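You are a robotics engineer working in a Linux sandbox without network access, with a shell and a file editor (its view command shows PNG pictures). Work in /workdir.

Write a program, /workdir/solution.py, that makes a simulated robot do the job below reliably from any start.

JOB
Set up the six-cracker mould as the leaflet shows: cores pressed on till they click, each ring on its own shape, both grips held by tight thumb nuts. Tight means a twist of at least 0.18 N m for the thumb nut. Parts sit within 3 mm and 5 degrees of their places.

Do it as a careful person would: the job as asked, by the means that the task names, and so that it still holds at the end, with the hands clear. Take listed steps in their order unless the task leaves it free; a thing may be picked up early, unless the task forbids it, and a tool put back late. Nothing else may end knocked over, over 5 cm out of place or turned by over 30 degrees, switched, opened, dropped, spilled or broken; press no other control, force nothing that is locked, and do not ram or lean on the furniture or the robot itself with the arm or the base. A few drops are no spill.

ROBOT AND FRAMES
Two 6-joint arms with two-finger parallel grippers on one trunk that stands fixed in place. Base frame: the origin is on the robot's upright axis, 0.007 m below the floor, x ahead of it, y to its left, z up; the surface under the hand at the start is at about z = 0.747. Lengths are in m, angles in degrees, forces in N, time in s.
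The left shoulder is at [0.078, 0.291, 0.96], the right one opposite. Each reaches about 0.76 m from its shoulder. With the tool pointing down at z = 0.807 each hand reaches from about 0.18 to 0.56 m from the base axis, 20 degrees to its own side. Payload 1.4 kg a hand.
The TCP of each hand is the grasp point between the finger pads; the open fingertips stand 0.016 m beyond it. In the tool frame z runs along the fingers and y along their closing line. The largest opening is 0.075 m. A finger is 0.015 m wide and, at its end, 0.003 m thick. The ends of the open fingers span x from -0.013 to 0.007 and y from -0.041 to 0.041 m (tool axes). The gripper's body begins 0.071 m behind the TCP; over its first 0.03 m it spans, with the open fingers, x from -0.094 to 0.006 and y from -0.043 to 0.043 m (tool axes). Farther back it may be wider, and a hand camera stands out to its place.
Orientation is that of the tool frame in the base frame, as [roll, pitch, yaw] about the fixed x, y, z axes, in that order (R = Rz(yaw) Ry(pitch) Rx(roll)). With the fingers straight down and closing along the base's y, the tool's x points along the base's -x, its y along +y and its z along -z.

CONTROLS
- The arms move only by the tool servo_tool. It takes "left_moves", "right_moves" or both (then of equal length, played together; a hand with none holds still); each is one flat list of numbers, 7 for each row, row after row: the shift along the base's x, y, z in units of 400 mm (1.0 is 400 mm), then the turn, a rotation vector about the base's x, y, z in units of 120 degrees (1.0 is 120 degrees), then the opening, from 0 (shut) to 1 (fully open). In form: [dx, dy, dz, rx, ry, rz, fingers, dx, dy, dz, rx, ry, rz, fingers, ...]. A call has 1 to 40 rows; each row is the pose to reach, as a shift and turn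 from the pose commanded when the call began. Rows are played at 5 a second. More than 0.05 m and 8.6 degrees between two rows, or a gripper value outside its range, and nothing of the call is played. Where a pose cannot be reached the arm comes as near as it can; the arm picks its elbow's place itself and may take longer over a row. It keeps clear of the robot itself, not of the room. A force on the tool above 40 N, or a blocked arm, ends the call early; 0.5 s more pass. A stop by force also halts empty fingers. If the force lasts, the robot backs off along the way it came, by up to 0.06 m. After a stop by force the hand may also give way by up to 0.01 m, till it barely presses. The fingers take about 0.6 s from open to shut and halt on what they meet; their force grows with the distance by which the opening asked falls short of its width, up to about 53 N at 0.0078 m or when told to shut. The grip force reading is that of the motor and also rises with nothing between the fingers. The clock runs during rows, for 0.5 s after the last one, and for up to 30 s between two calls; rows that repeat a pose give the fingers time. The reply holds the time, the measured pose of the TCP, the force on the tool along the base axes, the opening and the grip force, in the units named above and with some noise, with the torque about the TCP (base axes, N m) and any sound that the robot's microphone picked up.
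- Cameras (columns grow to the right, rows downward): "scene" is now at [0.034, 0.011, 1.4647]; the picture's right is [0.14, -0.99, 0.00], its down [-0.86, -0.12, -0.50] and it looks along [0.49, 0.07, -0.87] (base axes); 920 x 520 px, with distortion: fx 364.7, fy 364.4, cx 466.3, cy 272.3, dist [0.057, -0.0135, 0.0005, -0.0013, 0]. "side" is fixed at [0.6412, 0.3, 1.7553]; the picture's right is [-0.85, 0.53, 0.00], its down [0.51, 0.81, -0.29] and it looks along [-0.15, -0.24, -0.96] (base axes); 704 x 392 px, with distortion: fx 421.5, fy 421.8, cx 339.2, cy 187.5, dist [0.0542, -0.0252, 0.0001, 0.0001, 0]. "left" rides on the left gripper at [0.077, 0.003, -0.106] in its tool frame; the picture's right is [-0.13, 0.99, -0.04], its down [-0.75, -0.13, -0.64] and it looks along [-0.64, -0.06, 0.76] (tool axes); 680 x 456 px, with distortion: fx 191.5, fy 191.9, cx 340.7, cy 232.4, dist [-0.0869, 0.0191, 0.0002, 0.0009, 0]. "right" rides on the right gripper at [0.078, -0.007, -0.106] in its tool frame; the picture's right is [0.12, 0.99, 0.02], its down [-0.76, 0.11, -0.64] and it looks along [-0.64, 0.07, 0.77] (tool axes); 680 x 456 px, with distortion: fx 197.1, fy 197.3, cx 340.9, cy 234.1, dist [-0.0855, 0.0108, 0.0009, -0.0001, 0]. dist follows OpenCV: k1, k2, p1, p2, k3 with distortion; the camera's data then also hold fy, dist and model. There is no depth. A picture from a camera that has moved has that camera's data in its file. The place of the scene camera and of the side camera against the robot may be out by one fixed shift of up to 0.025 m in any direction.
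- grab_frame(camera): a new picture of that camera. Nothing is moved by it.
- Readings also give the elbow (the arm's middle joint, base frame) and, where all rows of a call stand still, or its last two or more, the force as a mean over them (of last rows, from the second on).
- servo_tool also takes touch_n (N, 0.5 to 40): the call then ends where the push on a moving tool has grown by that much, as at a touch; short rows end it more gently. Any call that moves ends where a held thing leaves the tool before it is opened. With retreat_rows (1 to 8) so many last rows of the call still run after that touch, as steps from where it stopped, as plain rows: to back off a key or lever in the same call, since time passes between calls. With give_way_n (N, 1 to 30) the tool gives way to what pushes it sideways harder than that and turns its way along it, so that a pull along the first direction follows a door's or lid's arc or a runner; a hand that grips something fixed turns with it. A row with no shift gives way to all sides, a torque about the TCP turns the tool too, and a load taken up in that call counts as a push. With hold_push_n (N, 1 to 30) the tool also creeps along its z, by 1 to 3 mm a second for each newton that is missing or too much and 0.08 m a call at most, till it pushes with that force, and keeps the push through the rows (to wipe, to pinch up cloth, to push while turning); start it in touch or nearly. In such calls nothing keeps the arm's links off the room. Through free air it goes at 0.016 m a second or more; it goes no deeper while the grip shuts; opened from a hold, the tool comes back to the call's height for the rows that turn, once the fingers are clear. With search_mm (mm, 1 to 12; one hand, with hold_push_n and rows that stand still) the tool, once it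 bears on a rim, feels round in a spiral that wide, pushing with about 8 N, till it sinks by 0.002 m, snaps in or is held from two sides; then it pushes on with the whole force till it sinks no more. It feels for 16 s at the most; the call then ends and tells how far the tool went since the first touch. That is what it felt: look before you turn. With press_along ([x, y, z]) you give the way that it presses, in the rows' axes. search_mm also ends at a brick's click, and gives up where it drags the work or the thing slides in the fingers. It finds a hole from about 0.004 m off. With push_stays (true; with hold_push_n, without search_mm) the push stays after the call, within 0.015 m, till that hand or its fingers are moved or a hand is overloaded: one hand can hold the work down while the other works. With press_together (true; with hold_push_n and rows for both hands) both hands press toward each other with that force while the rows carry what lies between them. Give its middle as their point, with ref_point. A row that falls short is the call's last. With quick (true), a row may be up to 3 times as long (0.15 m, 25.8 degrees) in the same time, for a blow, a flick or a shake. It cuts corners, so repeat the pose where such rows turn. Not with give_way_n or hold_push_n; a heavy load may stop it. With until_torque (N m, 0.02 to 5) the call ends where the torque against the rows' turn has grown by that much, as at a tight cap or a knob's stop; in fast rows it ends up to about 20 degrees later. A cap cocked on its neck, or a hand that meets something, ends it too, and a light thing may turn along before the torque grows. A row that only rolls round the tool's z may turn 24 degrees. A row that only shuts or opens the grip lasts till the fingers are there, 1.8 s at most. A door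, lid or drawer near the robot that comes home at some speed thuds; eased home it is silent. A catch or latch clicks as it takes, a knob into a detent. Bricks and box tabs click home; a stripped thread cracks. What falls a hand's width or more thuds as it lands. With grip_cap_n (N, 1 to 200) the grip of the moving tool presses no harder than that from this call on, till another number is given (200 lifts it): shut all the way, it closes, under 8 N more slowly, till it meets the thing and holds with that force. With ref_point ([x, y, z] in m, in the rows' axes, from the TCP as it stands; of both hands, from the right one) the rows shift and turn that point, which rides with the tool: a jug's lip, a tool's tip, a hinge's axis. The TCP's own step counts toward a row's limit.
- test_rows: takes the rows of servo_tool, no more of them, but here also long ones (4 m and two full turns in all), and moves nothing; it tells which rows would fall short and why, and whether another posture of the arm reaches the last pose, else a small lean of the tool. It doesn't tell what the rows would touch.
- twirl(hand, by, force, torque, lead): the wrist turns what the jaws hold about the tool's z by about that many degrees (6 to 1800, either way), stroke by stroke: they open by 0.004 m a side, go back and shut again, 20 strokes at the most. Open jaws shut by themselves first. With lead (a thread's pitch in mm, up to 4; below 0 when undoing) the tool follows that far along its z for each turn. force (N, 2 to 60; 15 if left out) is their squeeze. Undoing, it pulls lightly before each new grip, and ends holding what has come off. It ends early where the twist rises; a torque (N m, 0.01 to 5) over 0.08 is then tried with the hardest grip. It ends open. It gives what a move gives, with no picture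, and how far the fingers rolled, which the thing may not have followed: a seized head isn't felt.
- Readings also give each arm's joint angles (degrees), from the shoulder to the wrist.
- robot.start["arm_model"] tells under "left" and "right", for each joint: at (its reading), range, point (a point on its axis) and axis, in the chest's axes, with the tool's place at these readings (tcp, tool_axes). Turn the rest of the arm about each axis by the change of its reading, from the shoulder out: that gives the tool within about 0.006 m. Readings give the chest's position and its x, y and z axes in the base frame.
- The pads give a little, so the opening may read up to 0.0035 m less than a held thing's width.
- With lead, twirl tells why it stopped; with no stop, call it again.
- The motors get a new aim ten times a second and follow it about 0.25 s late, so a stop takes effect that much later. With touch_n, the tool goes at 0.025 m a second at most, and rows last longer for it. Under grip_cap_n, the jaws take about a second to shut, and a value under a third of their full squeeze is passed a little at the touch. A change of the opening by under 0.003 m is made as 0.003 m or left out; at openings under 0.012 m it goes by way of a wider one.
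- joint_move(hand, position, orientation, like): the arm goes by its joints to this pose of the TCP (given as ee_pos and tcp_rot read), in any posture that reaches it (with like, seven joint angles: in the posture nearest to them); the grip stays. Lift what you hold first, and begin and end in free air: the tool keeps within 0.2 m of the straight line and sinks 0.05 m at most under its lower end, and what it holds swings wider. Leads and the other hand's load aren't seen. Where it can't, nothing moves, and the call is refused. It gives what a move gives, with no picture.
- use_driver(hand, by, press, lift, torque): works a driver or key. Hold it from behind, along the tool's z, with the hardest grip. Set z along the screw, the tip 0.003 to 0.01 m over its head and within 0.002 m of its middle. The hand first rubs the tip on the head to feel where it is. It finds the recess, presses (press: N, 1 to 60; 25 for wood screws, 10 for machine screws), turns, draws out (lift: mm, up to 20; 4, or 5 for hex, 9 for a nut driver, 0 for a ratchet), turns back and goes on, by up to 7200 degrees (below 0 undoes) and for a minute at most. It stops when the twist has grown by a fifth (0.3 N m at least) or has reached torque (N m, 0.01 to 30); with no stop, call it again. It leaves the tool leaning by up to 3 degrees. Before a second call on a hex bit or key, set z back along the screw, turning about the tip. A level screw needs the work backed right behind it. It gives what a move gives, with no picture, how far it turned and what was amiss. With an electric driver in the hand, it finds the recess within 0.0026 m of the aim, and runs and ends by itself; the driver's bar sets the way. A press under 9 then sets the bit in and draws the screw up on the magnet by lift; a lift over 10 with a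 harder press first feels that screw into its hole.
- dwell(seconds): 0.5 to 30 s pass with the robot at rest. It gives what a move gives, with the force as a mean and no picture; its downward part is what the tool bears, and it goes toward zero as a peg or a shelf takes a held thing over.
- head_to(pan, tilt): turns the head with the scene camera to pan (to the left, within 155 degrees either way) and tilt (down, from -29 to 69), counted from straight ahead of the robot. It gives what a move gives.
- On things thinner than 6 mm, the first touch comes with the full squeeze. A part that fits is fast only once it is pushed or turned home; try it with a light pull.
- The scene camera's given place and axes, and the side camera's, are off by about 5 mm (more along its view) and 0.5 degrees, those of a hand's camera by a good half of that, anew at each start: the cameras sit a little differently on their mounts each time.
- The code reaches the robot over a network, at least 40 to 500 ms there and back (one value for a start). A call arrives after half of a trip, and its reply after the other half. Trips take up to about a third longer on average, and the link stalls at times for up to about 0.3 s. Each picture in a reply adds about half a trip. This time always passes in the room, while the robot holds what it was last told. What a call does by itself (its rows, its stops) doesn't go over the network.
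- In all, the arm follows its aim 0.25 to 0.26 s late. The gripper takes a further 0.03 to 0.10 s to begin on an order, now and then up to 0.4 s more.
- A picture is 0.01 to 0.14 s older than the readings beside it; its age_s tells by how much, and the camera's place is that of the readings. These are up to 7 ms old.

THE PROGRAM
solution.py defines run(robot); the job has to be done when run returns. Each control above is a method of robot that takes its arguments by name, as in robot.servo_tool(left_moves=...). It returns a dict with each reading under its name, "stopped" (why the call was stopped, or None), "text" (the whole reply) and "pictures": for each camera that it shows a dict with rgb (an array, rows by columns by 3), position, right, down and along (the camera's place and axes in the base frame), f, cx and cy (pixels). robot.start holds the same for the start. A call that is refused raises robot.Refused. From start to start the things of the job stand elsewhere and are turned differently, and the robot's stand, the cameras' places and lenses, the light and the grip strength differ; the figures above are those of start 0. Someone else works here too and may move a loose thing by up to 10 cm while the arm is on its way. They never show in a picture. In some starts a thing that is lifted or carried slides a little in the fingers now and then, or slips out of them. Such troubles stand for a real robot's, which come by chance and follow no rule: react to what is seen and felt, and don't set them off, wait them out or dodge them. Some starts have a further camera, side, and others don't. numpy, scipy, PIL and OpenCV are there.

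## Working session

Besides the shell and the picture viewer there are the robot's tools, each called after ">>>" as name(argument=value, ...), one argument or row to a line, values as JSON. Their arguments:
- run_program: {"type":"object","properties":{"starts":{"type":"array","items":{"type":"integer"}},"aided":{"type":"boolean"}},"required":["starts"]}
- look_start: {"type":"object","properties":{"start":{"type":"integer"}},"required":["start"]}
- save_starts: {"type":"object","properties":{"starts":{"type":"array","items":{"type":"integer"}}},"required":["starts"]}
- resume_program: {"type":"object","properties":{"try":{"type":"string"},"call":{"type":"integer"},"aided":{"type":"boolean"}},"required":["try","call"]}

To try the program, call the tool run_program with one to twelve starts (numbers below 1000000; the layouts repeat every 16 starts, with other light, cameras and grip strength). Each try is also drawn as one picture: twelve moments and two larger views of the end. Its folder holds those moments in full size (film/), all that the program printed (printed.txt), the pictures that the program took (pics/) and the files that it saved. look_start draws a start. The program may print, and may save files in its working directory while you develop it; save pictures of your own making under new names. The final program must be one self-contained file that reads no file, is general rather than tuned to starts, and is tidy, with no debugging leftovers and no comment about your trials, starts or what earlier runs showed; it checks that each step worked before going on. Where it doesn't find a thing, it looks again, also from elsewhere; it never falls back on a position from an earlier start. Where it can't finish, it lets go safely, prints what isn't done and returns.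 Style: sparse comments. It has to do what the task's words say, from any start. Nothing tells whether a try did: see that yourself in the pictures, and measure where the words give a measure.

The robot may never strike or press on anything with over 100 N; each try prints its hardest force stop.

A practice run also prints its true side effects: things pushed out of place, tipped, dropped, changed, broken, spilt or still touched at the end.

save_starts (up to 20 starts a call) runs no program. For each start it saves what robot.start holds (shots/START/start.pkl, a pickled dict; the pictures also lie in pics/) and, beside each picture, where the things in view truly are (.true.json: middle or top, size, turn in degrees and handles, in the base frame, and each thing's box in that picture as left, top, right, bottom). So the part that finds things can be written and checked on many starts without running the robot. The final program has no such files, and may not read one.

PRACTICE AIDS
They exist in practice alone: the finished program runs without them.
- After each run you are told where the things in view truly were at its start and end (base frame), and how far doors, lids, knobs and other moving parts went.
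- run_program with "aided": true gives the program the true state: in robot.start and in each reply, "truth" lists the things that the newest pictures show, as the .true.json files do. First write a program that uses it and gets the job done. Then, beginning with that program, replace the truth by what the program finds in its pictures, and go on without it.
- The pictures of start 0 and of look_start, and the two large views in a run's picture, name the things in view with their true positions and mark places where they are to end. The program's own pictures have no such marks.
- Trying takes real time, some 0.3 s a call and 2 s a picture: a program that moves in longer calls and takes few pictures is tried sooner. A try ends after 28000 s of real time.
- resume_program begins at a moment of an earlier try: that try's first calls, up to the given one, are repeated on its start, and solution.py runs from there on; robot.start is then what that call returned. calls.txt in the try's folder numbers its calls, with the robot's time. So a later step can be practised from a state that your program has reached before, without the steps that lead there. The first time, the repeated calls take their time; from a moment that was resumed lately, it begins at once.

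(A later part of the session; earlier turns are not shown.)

```bash
cd /workdir && cat dev/src/c_parts.py dev/src/d_arm.py
```

```text
# ---------------------------------------------------------------- the parts, at their nominal size

PAD_PLACES = [("green", 0.040, 0.078), ("pink", 0.040, 0.0), ("yellow", 0.040, -0.078),
              ("yellow", -0.040, 0.078), ("pink", -0.040, 0.0), ("green", -0.040, -0.078)]
SIDES = {"green": 4, "pink": 6, "yellow": 32}
PAD_WIDTH = {"green": 0.0408, "pink": 0.0429, "yellow": 0.0444}
PAD_TURN = {"green": 0.0, "pink": np.pi / 6, "yellow": 0.0}
RING_WIDTH = {"green": 0.052, "pink": 0.054, "yellow": 0.0566}
PLATE_TOP, PLATE_FOOT, PIN_TOP, STUD_TOP, STUD_Y, DOWEL_X = -0.006, -0.022, 0.010, 0.025, 0.146, 0.045
BOARD_THICKNESS = 0.009
COUNTS = {"grip": 2, "green": 2, "pink": 2, "yellow": 2, "nut": 2, "core": 6}
SYMMETRY = {"grip": 180, "green": 90, "pink": 60}


def part_shape(kind, k):
    """A loose part about its middle, as it stands in the mould. A core's hole is at its lower end."""
    if kind == "core":
        return [Prism("white", 24, k * 0.018, k * -0.013, k * 0.013)]
    if kind == "nut":
        return [Prism("yellow", 24, k * 0.026, k * -0.004, k * 0.0055)]
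    if kind == "grip":
        return [Prism("brown", 4, k * 0.130, k * -0.010, k * 0.010, length=k * 0.036)]
    return [Prism(kind, SIDES[kind], k * RING_WIDTH[kind], k * -0.010, k * 0.010, k * 0.0027, turn=PAD_TURN[kind])]


def plate_shape(k):
    return [Prism("white", 4, k * 0.17, k * PLATE_FOOT, k * PLATE_TOP, length=k * 0.32)]


def pad_tops(k):
    """The coloured tops, in the plate's frame: origin between them, x away from the robot."""
    return [Prism(c, SIDES[c], k * PAD_WIDTH[c], 0, 0, centre=(k * x, k * y), turn=PAD_TURN[c]) for c, x, y in PAD_PLACES]


def plate_fittings(k):
    """What stands on the plate: pads, pins, dowels and studs."""
    posts = [(x, y, PIN_TOP) for _, x, y in PAD_PLACES]
    posts += [(x, y, PIN_TOP if x else STUD_TOP) for x in (-DOWEL_X, 0, DOWEL_X) for y in (-STUD_Y, STUD_Y)]
    return pad_tops(k) + [Prism("white", 8, k * 0.006, 0, k * top, centre=(k * x, k * y)) for x, y, top in posts]


class Part:
    def __init__(self, kind, k, T):
        self.kind, self.shape, self.T = kind, part_shape(kind, k), T
        self.body = self.shape[0]
        self.half_height = k * 0.0075 if kind == "nut" else self.body.high
        self.half_width = self.body.offsets.min()
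        self.bulk = self.body.points * [1, 1, 0] + np.sign(self.body.points) * self.half_height * UP
        self.pinch = UP * (0.0105 - self.half_height if kind == "nut" else 0.003)
        self.azimuths = rad(np.arange(0, 360, SYMMETRY.get(kind, 15)))
        self.seat, self.inspected = None, kind != "core"

    @property
    def middle(self):
        return self.T[:3, 3]

    @property
    def lying(self):
        return abs(self.T[2, 2]) < 0.5

    @property
    def upright(self):
        return self.T[2, 2] >= 0.5

    @property
    def points(self):
        return apply(self.T, self.bulk)


class Seat:
    """Where a part goes on the plate. It meets its pin, pad or stud at entry above that, and is clear of all at clear."""

    def __init__(self, kind, k, place, entry, clear):
        self.kind, self.place, self.entry, self.clear = kind, pose(k * np.array(place)), k * entry, k * clear
        self.part, self.done = None, False

    def __str__(self):
        x, y = np.sign(self.place[:2, 3]).astype(int)
        return f"{['', 'far ', 'near '][x]}{['middle', 'left', 'right'][y]} {self.kind}{' ring' * (self.kind in SIDES)}"


def leaflet_steps(k):
    return [[Seat("core", k, (x, y, 0.013), 0.010, 0.010) for _, x, y in PAD_PLACES],
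            [Seat(colour, k, (x, y, 0.004), 0.006, 0.032) for colour, x, y in PAD_PLACES],
            [Seat("grip", k, (0, y, 0.004), 0.031, 0.031) for y in (STUD_Y, -STUD_Y)],
            [Seat("nut", k, (0, y, 0.0265), 0.006, 0.006) for y in (STUD_Y, -STUD_Y)]]


def find_plate(view, z, k, slack, others=()):
    """Pose of the plate from any two of its pads, or None. slack: how wrong the camera's pose may be, about 0.1 to 1."""
    shape, spots = pad_tops(k), {}
    for colour in SIDES:
        centres, areas = view.blobs(colour, 25)
        places = view.on_level(centres, z) if len(centres) else np.zeros((0, 3))
        spots[colour] = [p for p, a in zip(places, areas) if 0.1 < a * (view.pixel_size(p) / 0.04) ** 2 < 4]
    guesses = []
    for (c1, *p1), (c2, *p2) in itertools.combinations(PAD_PLACES, 2):
        model = k * np.array([p1 + [0], p2 + [0]])
        for a, b in itertools.product(spots[c1], spots[c2]):
            stretch = norm(b - a) / norm(model[1] - model[0])
            R = rot_z(angle_of(b - a) - angle_of(model[1] - model[0]))
            if abs(stretch - 1) < 0.1 + 0.25 * slack and R[0, 0] > 0:
                origin = (a + b) / 2 - stretch * R @ model.mean(0)
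                pads = [(c, origin + stretch * k * R @ [x, y, 0]) for c, x, y in PAD_PLACES]
                support = sum(max([0] + [1 - norm(p - s) / 0.025 for s in spots[c]]) for c, p in pads)
                guesses.append((support, pose(view.eye + (origin - view.eye) / stretch, R)))
    sigma = [0.05, 0.05, 0.05, 0.08 * slack, 0.08 * slack, 0.2]
    reaches = (10, 7, 5, 3, 2) if slack > 0.5 else (5, 3, 2)
    fits = [Fit([view], shape, T, sigma, others, reaches) for support, T in sorted(guesses, key=lambda g: -g[0])[:3] if support > 2.4]
    best = max(fits, key=lambda f: f.share, default=None)
    return best if best and best.share > 0.35 else None


# ---------------------------------------------------------------- arms

STIFFNESS = np.array([80.0, 80, 80, 10, 10, 10])
FULL_GAP = 0.075
SLIDING_LAG = rad([0.24, 0.8, 0.2, 0.2, 0.38, 0.34])
FINGER = np.array([(0.007, 0, 0.015), (-0.004, 0, 0.015), (0.007, 0.003, 0.015), (0.009, 0.022, -0.057),
                   (0.009, 0.023, -0.072), (0.009, 0, -0.072), (-0.06, 0, -0.07), (-0.06, 0.023, -0.07)])
PALM = np.array(list(itertools.product((0.008, -0.09), (-0.045, 0.045), (-0.068, -0.11))))
WRIST_BLOCK = np.array(list(itertools.product((-0.012, -0.075), (-0.032, 0.032), (-0.10, -0.19))))


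def weight_torques(q):
    """Rough torque of gravity on the pitching joints and the wrist."""
    upper, fore, hand = q[1], q[1] + q[2], q[1] + q[2] + q[3]
    wrist = 1.3 * np.sin(hand) - 0.07 * np.cos(hand)
    elbow = wrist + 4.1 * np.sin(fore - 0.24)
    return np.array([0, elbow + 7 * np.sin(upper), elbow, wrist, 0.5 * np.sin(q[4]) * np.cos(hand), 0])


def camera_pose(picture):
    u, _, v = np.linalg.svd(np.array([picture["right"], picture["down"], picture["along"]], float).T)
    return pose(picture["position"], u @ v)


def servo(paths, may_stop=False, **options):
    """Plays a list of joint aims for each of one or two arms."""
    arms = list(paths)
    for first in range(0, len(paths[arms[0]]), 40):
        moves = {arm.name + "_moves": arm.rows(paths[arm][first:first + 40]) for arm in arms}
        reply = arms[0].robot.servo_tool(**moves, **options)
        for arm in arms:
            arm.aim = np.array(paths[arm][first:first + 40][-1])
            arm.read(reply)
            if reply["stopped"]:
                arm.aim, arm.aim_known = arm.q.copy(), False
        if reply["stopped"]:
            if not may_stop:
                raise Trouble(reply["stopped"])
            break
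    return reply


class Arm:
    """One arm. Its joints are soft: aim is what they are told, q what the motors read, tool where the hand truly is."""

    def __init__(self, robot, name):
        self.robot, self.name, self.side = robot, name, {"left": -1, "right": 1}[name]
        self.root = arm_root(self.side)
        self.errors, self.lag = np.zeros(24), SLIDING_LAG.copy()
        self.held, self.hold = None, None
        self.palette, self.mount = Palette(), None
        self.read(robot.start)
        self.aim, self.aim_known = self.q.copy(), False
        self.opening = FULL_GAP

    def read(self, reply):
        def value(key):
            return np.array(reply[f"{self.name}_{key}"], float)

        q = rad(np.delete(value("joint angles"), 2) - [0, 0, 0, 0, 90, 0])
        T = pose(value("ee_pos"), Rotation.from_euler("xyz", value("tcp_rot"), degrees=True).as_matrix())
        weight = np.array([10.0, 10, 10, 1, 1, 1])
        A = np.vstack([jacobian(self.side, q, T[:3, 3]) * weight[:, None], np.eye(6)])
        self.q = q + np.linalg.lstsq(A, np.r_[weight * difference(T, forward(self.side, q)), np.zeros(6)], rcond=None)[0]
        self.gap, self.twist = float(value("finger_gap")), value("torque")[2]

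    @property
    def drive(self):
        return np.clip((self.aim - self.q) / rad(0.1), -1, 1)

    @property
    def camera_mount(self):
        return twisted(self.mount, self.errors[6:12])

    def joint_error(self, q, drive):
        """True angles minus readings: offsets, backlash and bending under the arm's weight."""
        offset, _, backlash, bending = self.errors.reshape(4, 6)
        return offset - backlash * drive + bending * weight_torques(q)

    def true_pose(self, q, drive=0):
        return forward(self.side, q + self.joint_error(q, drive))

    @property
    def tool(self):
        return self.true_pose(self.q, self.drive)

    def pinch_jacobian(self, q):
        return jacobian(self.side, q + self.joint_error(q, 0), apply(self.true_pose(q), PINCH))[:3]

    def bearing(self, point):
        return angle_of(point[:3] - self.root)

    def distance(self, point):
        return norm((point[:3] - self.root)[:2])

    def spare(self, T):
        """The angle left to the nearest joint limit at each of these poses."""
        q = inverse(self.side, T) - self.errors[:6]
        return np.nan_to_num((np.minimum(q - JOINT_MIN, JOINT_MAX - q) * [1, 1, 0.5, 1, 1, 1]).min(-1), nan=-1.0)

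    def solve(self, T, drive=0):
        if self.spare(T) < rad(-2.5):
            raise Trouble("a pose is out of reach")
        q = inverse(self.side, T)
        return q - self.joint_error(q, drive)

    def rows(self, path):
        start = forward(self.side, self.aim)
        steps = [difference(forward(self.side, q), start) for q in path]
        return [float(x) for d in steps for x in (*d[:3] / 0.4, *deg(d[3:]) / 120, self.opening / FULL_GAP)]

    def line(self, start, end, speed=0.2, least=1):
        """Joint aims from start to end, at up to speed metres a second and easing in and out."""
        poses = [forward(self.side, q) for q in np.linspace(start, end, 9)]
        steps = np.array([difference(b, a) for a, b in zip(poses, poses[1:])])
        length = 8 * max(norm(steps[:, :3], axis=1).max(), 0.3 * norm(steps[:, 3:], axis=1).max())
        count = max(int(np.ceil(1.25 * length / (0.2 * speed))), least)
        return [start + (t - 0.25 * np.sin(2 * np.pi * t) / (2 * np.pi)) * (end - start) for t in np.arange(1, count + 1) / count]

    def reset_aim(self):
        """After a stop the aim is unknown; a joint move to where the arm stands sets it anew."""
        if self.aim_known:
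            return
        T = forward(self.side, self.q)
        try:
            reply = self.robot.joint_move(hand=self.name, position=T[:3, 3].tolist(),
                                          orientation=Rotation.from_matrix(T[:3, :3]).as_euler("xyz", degrees=True).tolist())
        except self.robot.Refused:
            return
        self.aim, self.aim_known = self.q.copy(), not reply["stopped"]
        self.read(reply)

    def swing(self, *stations, speed=0.2):
        self.reset_aim()
        return servo({self: [q for a, b in zip((self.aim,) + stations, stations) for q in self.line(a, b, speed)]})

    def descent(self, q):
        """A step of the joints that lowers the pinch straight by 3 cm with every joint turning, so that none sticks."""
        J, step, give = self.pinch_jacobian(q), rad([1.0, 2.8, 2.3, 0, 0, 2.0]), np.array([0.01, 1, 1, 100, 100, 0.01])
        return step + give * (J.T @ np.linalg.solve(J * give @ J.T, -0.03 * UP - J @ step))

    def above(self, q, height):
        for _ in range(3):
            q = q - self.descent(q) * height / 0.09
        return q

    def land(self, T, height=0.03, free=False):
        """Comes down to a pose from straight above it, allowing for the joints' friction. free: it meets nothing there."""
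        self.reset_aim()
        way = np.clip(self.descent(self.solve(T)) / (2 * self.lag), -1, 1)
        goal = self.solve(T, way)
        path = self.line(self.aim, self.above(goal, height), 0.1, 4 if abs(self.gap - self.opening) > 0.01 and not self.held else 2)
        path += [self.above(goal, h) + way * self.lag for h in np.linspace(height, 0, int(height / 0.0075 + 1.5))[1:]]
        servo({self: path})
        if free:
            self.lag = np.clip(self.lag + 0.15 * way * (goal - self.q), 0.4 * SLIDING_LAG, 1.8 * SLIDING_LAG)

    def rise(self, height):
        self.reset_aim()
        way = np.clip(self.descent(self.q) / (2 * self.lag), -1, 1)
        servo({self: [self.above(self.q, h) - way * self.lag for h in np.linspace(0, height, int(height / 0.01 + 2))[1:]]})

    def pushing(self, q, force):
        """The aim at which the arm, held up at q, bears straight down with this force."""
        return q - self.pinch_jacobian(q)[2] * force / STIFFNESS

    def bear(self, q, force):
        return servo({self: self.line(self.aim, self.pushing(q, force), 0.1, 3)})

    def tracing(self, poses, force=0):
        """Aims that lead the hand through these poses against its friction."""
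        qs = np.array([self.solve(T) for T in poses])
        ways = np.clip(np.gradient(qs, axis=0) / rad(0.1), -1, 1)
        path = [self.pushing(q, force) + way * self.lag for q, way in zip(qs, ways)]
        return self.line(self.aim, path[0]) + path[1:]

    def fingers(self, opening, force=200):
        self.opening = float(np.clip(opening, 0, FULL_GAP))
        servo({self: [self.aim] * 3}, grip_cap_n=force)

    def shoot(self):
        picture = self.robot.grab_frame(camera=self.name)["pictures"][self.name]
        if self.mount is None:
            self.mount = inv(forward(self.side, self.q)) @ camera_pose(picture)
        return picture, self.q, self.drive, self.gap

    def view(self, picture, q, drive, gap):
        tool = self.true_pose(q, drive)
        view = View(picture, tool @ self.camera_mount, self.palette)
        view.tool = tool
        for side in (-1, 1):
            view.hide(apply(tool, (FINGER + [0, gap / 2, 0]) * [1, side, 1]), 2)
        for block in (PALM, WRIST_BLOCK):
            view.hide(apply(tool, block), 4)
        return view

    def look(self):
        return self.view(*self.shoot())
```

```bash
cd /workdir && cat dev/src/e_calib.py dev/src/f_bench.py
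```

```text
# ---------------------------------------------------------------- self-calibration on the plate

FINGER_TIP = np.array([0.0039, 0.0011, 0.0147])
ARM_MEAN = rad(np.r_[np.zeros(12), 0.09, 0, 0, 0, 0.04, 0, 0, 0, 0, 0.2, 0, 0])
ARM_SIGMA = np.r_[rad([1, 0.7, 0.7, 3, 3, 3]), [0.003] * 3, rad([0.35] * 3), rad([0.1, 0.02, 0.02, 0.05, 0.1, 0.1]),
                  rad([0.001, 0.02, 0.05, 0.2, 0.15, 0.001])]


def finger_tips(gap):
    return (FINGER_TIP + [0, gap / 2, 0]) * [[1, -1, 1], [1, 1, 1]]


def find_finger_tips(views, gap):
    """Pixels of the two open finger tips: they are what stays dark in all the views."""
    view, found = views[0], []
    for tip, root in zip(finger_tips(gap), finger_tips(gap + 0.008) - [0.004, 0, 0.033]):
        a, b = view.project(apply(view.tool, [tip, root]))
        unit = (a - b) / norm(a - b) * view.focal[0] / 200
        along, across = np.arange(-22, 16, 0.2), np.arange(-20, 20, 0.2)
        grid = a + along[:, None, None] * unit + across[:, None] * [-unit[1], unit[0]]
        patch = np.percentile([v.sample(v.rgb, grid)[..., 1] for v in views], 70, axis=0)
        dark = patch < (np.percentile(patch[:40], 15) + np.median(patch[-50:])) / 2
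        labels = cv2.connectedComponents(dark.astype(np.uint8))[1]
        finger = labels == np.bincount(labels[0], dark[0], 2).argmax()
        end = np.nonzero(finger.any(1))[0].max()
        if not 15 <= end < len(along) - 5:
            return None
        found.append(grid[end, int(round(np.nonzero(finger[end - 15:end + 1])[1].mean()))])
    return np.array(found)


class Sighting:
    """The plate as a hand's camera saw it, and the joint readings at that time."""

    def __init__(self, arm, shot, view, fit, k):
        self.arm, self.q, self.drive = arm, shot[1], shot[2]
        self.seen = inv(view.T) @ fit.T
        self.seen[:3, 3] /= k
        axes = np.kron(np.eye(2), view.T[:3, :3])
        lever = np.eye(6)
        lever[:3, 3:] = -np.cross(np.eye(3), self.seen[:3, 3])
        spread = np.linalg.inv(6 * axes.T @ fit.information @ axes + 1e-3 * np.eye(6))
        self.weight = np.linalg.inv(np.linalg.cholesky(spread + lever @ np.diag([5e-4] * 3 + [2e-3] * 3) ** 2 @ lever.T))

    def miss(self, plate, k):
        camera = self.arm.true_pose(self.q, self.drive) @ self.arm.camera_mount
        return self.weight @ difference(inv(camera) @ plate, pose(k * self.seen[:3, 3], self.seen[:3, :3]))


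def calibrate(sightings, tips, plate):
    """Fits the errors of the arms and their cameras; returns the plate's pose and the scale of the parts."""
    arms = list({s.arm: None for s in sightings})

    def misses(x, arm):
        arm.errors = x[5:].reshape(len(arms), -1)[arms.index(arm)]
        rows = [s.miss(pose(x[:3], rot_z(x[3])), x[4]) for s in sightings if s.arm is arm]
        if arm in tips:
            lens, gap, pixels = tips[arm]
            rows.append((lens.project(apply(lens.T @ inv(arm.camera_mount), finger_tips(gap))) - pixels).ravel() / 0.5)
        return np.concatenate(rows)

    x = np.r_[plate[:3, 3], yaw_of(plate), 1.0, np.tile(ARM_MEAN, len(arms))]
    mean, stiffness = x.copy(), np.diag(np.r_[[0.1] * 5, np.tile(ARM_SIGMA, len(arms))] ** -2.0)
    for softness in (1000, 30, 8, 3, 3, 3):
        A, b = stiffness.copy(), stiffness @ (x - mean)
        for i, arm in enumerate(arms):
            own = np.r_[:5, 5 + i * len(ARM_SIGMA) + np.arange(len(ARM_SIGMA))]
            miss = misses(x, arm)
            J = np.stack([misses(x + 1e-6 * d, arm) - miss for d in np.eye(len(x))[own]], 1) / 1e-6
            weight = 1 / (1 + (miss / softness) ** 2)
            A[np.ix_(own, own)] += J.T @ (J * weight[:, None])
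            b[own] += J.T @ (weight * miss)
        x = x - np.linalg.solve(A, b)
    if max(np.median(abs(misses(x, arm))) for arm in arms) > 2:
        raise Trouble("the hands' cameras disagree with the joints")
    return pose(x[:3], rot_z(x[3])), x[4]


# ---------------------------------------------------------------- what lies where

MAP_CELL, MAP_SIZE = 0.0015, 700


class Bench:
    """The plate, the board under it and the loose parts, as last seen."""

    def __init__(self, plate, k):
        self.plate, self.k, self.parts = plate, k, []
        self.board, self.board_half = plate @ pose(k * np.array([-0.1, 0, PLATE_FOOT])), k * np.array([0.185, 0.275])
        self.steps = leaflet_steps(k)
        self.corner, self.clutter = self.board[:3, 3] - MAP_CELL * MAP_SIZE / 2, None

    @property
    def seats(self):
        return [seat for step in self.steps for seat in step]

    @property
    def loose(self):
        return [part for part in self.parts if part.seat is None]

    @property
    def table(self):
        return self.board[2, 3] - self.k * BOARD_THICKNESS

    def move_plate(self, T):
        self.plate = pose([*T[:2, 3], self.plate[2, 3]], rot_z(yaw_of(T)))
        for seat in self.seats:
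            if seat.part:
                seat.part.T = self.plate @ seat.place

    def inset(self, X):
        """How far inside the board's edge these points are."""
        return (self.board_half - abs(apply(inv(self.board), X)[..., :2])).min(-1)

    def over_plate(self, X, margin=0.0):
        return (abs(apply(inv(self.plate), X)[..., :2]) < self.k * np.array([0.085, 0.16]) + margin).all(-1)

    def level(self, X):
        return np.where(self.inset(X) < 0, self.table, self.board[2, 3])

    def board_corners(self, margin=0.0):
        return apply(self.board, [(*(self.board_half + margin) * s, 0) for s in ((1, 1), (-1, 1), (-1, -1), (1, -1))])

    def solids(self, but=None):
        return [(plate_shape(self.k), self.plate)] + [(p.shape, p.T) for p in self.parts if p is not but]

    def learn_colours(self, views):
        """Sets a camera's white by the grey plate, and its other colours by the things found so far."""
        def pixels(X):
            return np.vstack([v.sample(v.rgb, v.project(X))[v.sees(v.project(X))] for v in views])

        def field(xs, ys, z):
            return pixels(apply(self.plate, self.k * np.array(list(itertools.product(xs, ys, [z])))))

        def hue(rgb):
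            return np.median(chroma(rgb, palette.white), 0)

        palette = views[0].palette
        grey = field(np.linspace(-0.07, 0.07, 9), (-0.12, -0.039, 0.039, 0.12), PLATE_TOP)
        palette.white = np.median((grey + 1) / (grey.mean(1, keepdims=True) + 1), 0).astype(np.float32)
        board = hue(field(np.linspace(-0.26, -0.11, 16), np.linspace(-0.22, 0.22, 30), PLATE_FOOT))
        around = field(np.linspace(-0.35, 0.2, 40), np.linspace(-0.35, 0.35, 40), PLATE_FOOT)
        table = hue(around[chroma(around, palette.white).sum(1) < -0.35])
        palette.colours.update(board=np.array([0.85 * board, 1.15 * board]), table=np.array([0.8 * table, 1.3 * table]),
                               brown=board + [(0.28, -0.05), (0.6, 0.1)])
        for colour in ("brown", *SIDES):
            rgb = [np.zeros((0, 3))]
            for view, part in itertools.product(views, [p for p in self.parts if p.body.colour == colour]):
                X, out, _ = outline(view, part.shape, part.T, self.solids(part))
                X = X - 0.004 * out / norm(out, axis=1, keepdims=True)
                at = view.project(apply(part.T, X if part.body.wall else np.vstack([X, X / 2])))
                rgb.append(view.sample(view.rgb, at)[view.sees(at)])
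            rgb = np.vstack(rgb)
            if len(rgb) > 30:
                purity = chroma(rgb, palette.white) @ (np.mean(COLOURS[colour], 0) - np.mean(COLOURS["board"], 0))
                rgb = rgb[purity > np.percentile(purity, 30 if colour in SIDES else 10)]
                shades = [hue(third) for third in np.array_split(rgb[np.argsort(rgb.sum(1))], 3)]
                pads = [field((x - 0.012, x + 0.012), (y - 0.012, y + 0.012), 0) for c, x, y in PAD_PLACES if c == colour]
                palette.colours[colour] = np.array(shades + [hue(np.vstack(pads))] if pads else [1.2 * shades[0]] + shades)
        palette.update()
        for view in views:
            view.repaint()

    def find_board(self, view):
        """Fits the board's rectangle to where it borders on the table."""
        view.maps["wood"] = 1 - view.likeness("table")
        bounds = []
        for axis, sign, start, span in ((0, 1, 0.05, (-0.24, 0.24)), (0, -1, 0.18, (-0.24, 0.24)),
                                        (1, 1, 0.2, (-0.22, 0.06)), (1, -1, 0.2, (-0.22, 0.06))):
            steps = sign * np.arange(start, start + 0.22, 0.002)
            grid = np.full((len(steps), 50, 3), self.k * PLATE_FOOT)
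            grid[..., axis], grid[..., 1 - axis] = steps[:, None], np.linspace(*span, 50)
            at = view.project(apply(self.plate, grid))
            table = (view.sample(view.likeness("table"), at) * view.sees(at)).sum(1) / (view.sees(at).sum(1) + 1)
            bounds.append(steps[np.argmax(table > 0.5 * table.max())])
        bounds = np.reshape(bounds, (2, 2))
        T, half = self.plate @ pose([*bounds.mean(1), self.k * PLATE_FOOT]), (bounds[:, 0] - bounds[:, 1]) / 2
        for reach in (6, 3, 2):
            shape = [Prism("wood", 4, 2 * half[0], -self.k * BOARD_THICKNESS, 0, length=2 * half[1])]
            X, at, across = find_edges(view, outline(view, shape, T, self.solids()), T, reach)

            def misses(d):
                moved = apply(T @ pose([*d[:2], 0], rot_z(d[2])), X * [*(1 + d[3:] / half), 1])
                return np.r_[((view.project(moved) - at) * across).sum(1), d / 0.03]

            d = least_squares(misses, np.zeros(5), loss="soft_l1", f_scale=0.3).x
            T, half = T @ pose([*d[:2], 0], rot_z(d[2])), half + d[3:]
        self.board, self.board_half = T, half

    def rest_poses(self, view, part, pixel):
        """The ways a part can lie so that its middle shows at this pixel."""
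        ways = [(rot_z(a), part.half_height) for a in rad(np.arange(0, SYMMETRY.get(part.kind, 1), 5 if part.kind == "grip" else 10))]
        if part.kind == "core":
            ways += [(rot_z(a) @ rot_y(np.pi / 2), part.half_width) for a in rad(np.arange(0, 180, 15))]
        level = self.level(view.on_level(pixel, self.board[2, 3] + 0.005)[0])
        return [pose(view.on_level(pixel, level + height)[0], R) for R, height in ways]

    def match(self, view, part, pixel, radius):
        """The best fit of a part near this pixel."""
        others = self.solids(part)
        found = search(view, part.shape, self.rest_poses(view, part, pixel), radius, others)
        fits = []
        for upright in (True, False):
            for score, T in [f for f in found if (f[1][2, 2] > 0.5) == upright][:1]:
                if score < 0.2:
                    continue
                height = part.half_height if upright else part.half_width
                for _ in range(2):
                    T = pose(view.on_level(view.project(T[:3, 3]), self.level(T[:3, 3]) + height)[0], T[:3, :3])
                inset = self.inset(apply(T, part.body.points))
                astride = inset.max() > -0.003 and self.inset(T[:3, 3]) < (0.018 if part.kind in SIDES else 0.005)
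                sigma = [0.01, 0.01, 0.004, 0.2, 0.2, 0.5] if astride else [0.01, 0.01, 0.0004, 0.003, 0.003, 0.5]
                fits.append(Fit([view], part.shape, T, sigma, others, (4, 3, 2) if view.pixel_size(T[:3, 3]) < 0.0015 else (2, 2)))
        return max(fits, key=lambda f: f.merit, default=None)

    def detect(self, view, kind, margin):
        """Fits of this kind of part to all that the known things leave unexplained, the best first."""
        part, fits = Part(kind, self.k, None), []
        free = view.cover(self.board_corners(margin), 0) & (view.blind == 0) & (view.likeness(part.body.colour) > 0.5)
        for shape, T in self.solids():
            free &= ~view.mask(apply(T, shape[0].points), 1)
        for _ in range(3):
            known = len(fits)
            core = free.astype(np.uint8)
            if not part.body.wall:
                core = cv2.morphologyEx(core, cv2.MORPH_OPEN, np.ones((3, 3), np.uint8))
            for left, top, width, height, area in cv2.connectedComponentsWithStats(core)[2][1:]:
                pixel = (left + (width - 1) / 2, top + (height - 1) / 2)
                size = view.pixel_size(view.on_level(pixel, self.board[2, 3])[0])
                if area * size ** 2 < 0.2 * part.body.radius * part.half_width:
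                    continue
                fit = self.match(view, part, pixel, min(abs(size * max(width, height) / 2 - part.body.radius) + 0.008, 0.07))
                if fit and fit.merit > 0.3 and not self.over_plate(fit.T[:3, 3]) and all(norm(fit.T[:3, 3] - T[:3, 3]) > 1.6 * part.half_width
                                                   for T in [f.T for f in fits] + [p.T for p in self.parts]):
                    fits.append(fit)
                    free &= ~view.mask(apply(fit.T, part.body.points), 1)
                else:
                    free[top:top + height, left:left + width] &= width * height > 2500
            if len(fits) == known:
                break
        return sorted(fits, key=lambda f: -f.merit)

    def missing(self, kind):
        return COUNTS[kind] - sum(part.kind == kind for part in self.parts)

    def add_missing(self, view, margin, least=0.3):
        for kind in COUNTS:
            for fit in self.detect(view, kind, margin)[:self.missing(kind)] if self.missing(kind) > 0 else []:
                if fit.merit > least:
                    self.parts.append(Part(kind, self.k, fit.T))
                    self.parts[-1].merit = fit.merit  # dev

    def survey(self, view):
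        """Finds anew all the parts that are not yet in the mould."""
        before, self.parts = self.loose, [part for part in self.parts if part.seat]
        self.add_missing(view, 0.07)
        self.add_missing(view, 0.16, 0.45)
        for i, part in enumerate(self.parts):
            same = [p for p in before if p.kind == part.kind == "core" and p.upright and norm(p.middle - part.middle) < 0.006]
            if same and part.upright:
                self.parts[i] = same[0]

    def map_clutter(self, view):
        """What is not bare table counts as low where it lies beside the board, and as tall where it is large and behind it."""
        X = np.dstack([np.moveaxis(np.indices((MAP_SIZE, MAP_SIZE)), 0, -1) * MAP_CELL + self.corner[:2],
                       np.full((MAP_SIZE, MAP_SIZE), self.table)])
        known = view.cover(self.board_corners(0.004), 1)
        for shape, T in self.solids():
            known |= view.mask(apply(T, shape[0].points), 3)
        taken = (view.sample(np.maximum(view.likeness("table"), known), view.project(X)) < 0.5).astype(np.uint8)
        depth = apply(inv(self.board), X)[..., 0] / self.board_half[0]
        remote = self.inset(X) < -0.035
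        for part in self.loose:
            remote &= norm((X - part.middle)[..., :2], axis=-1) > part.body.radius + 0.025
        low = (cv2.morphologyEx(taken, cv2.MORPH_OPEN, np.ones((5, 5))) > 0) & (depth > -1)
        tall = (cv2.morphologyEx(taken, cv2.MORPH_OPEN, np.ones((25, 25))) > 0) & (depth > 0.7)
        trunk = (X[..., 0] < 0.17) & (abs(X[..., 1]) < 0.37)
        self.clutter = self.table + np.select([tall, trunk, low, remote & (depth > -1)], [0.3, 0.16, 0.045, 0.025])

    def relief(self, but=None):
        """The height of the highest thing over each cell of the map."""
        bodies = [self.board_corners()] + [part.points for part in self.parts if part is not but]
        bodies += [apply(self.plate, prism.points) for prism in plate_shape(self.k) + plate_fittings(self.k)]
        heights = np.zeros((MAP_SIZE, MAP_SIZE))
        for X in sorted(bodies, key=lambda X: X[:, 2].max()):
            hull = cv2.convexHull(((X - self.corner)[:, 1::-1] / MAP_CELL).round().astype(np.int32))
            cv2.fillConvexPoly(heights, hull, round(X[:, 2].max(), 3))
        return np.maximum(heights, self.clutter)
```

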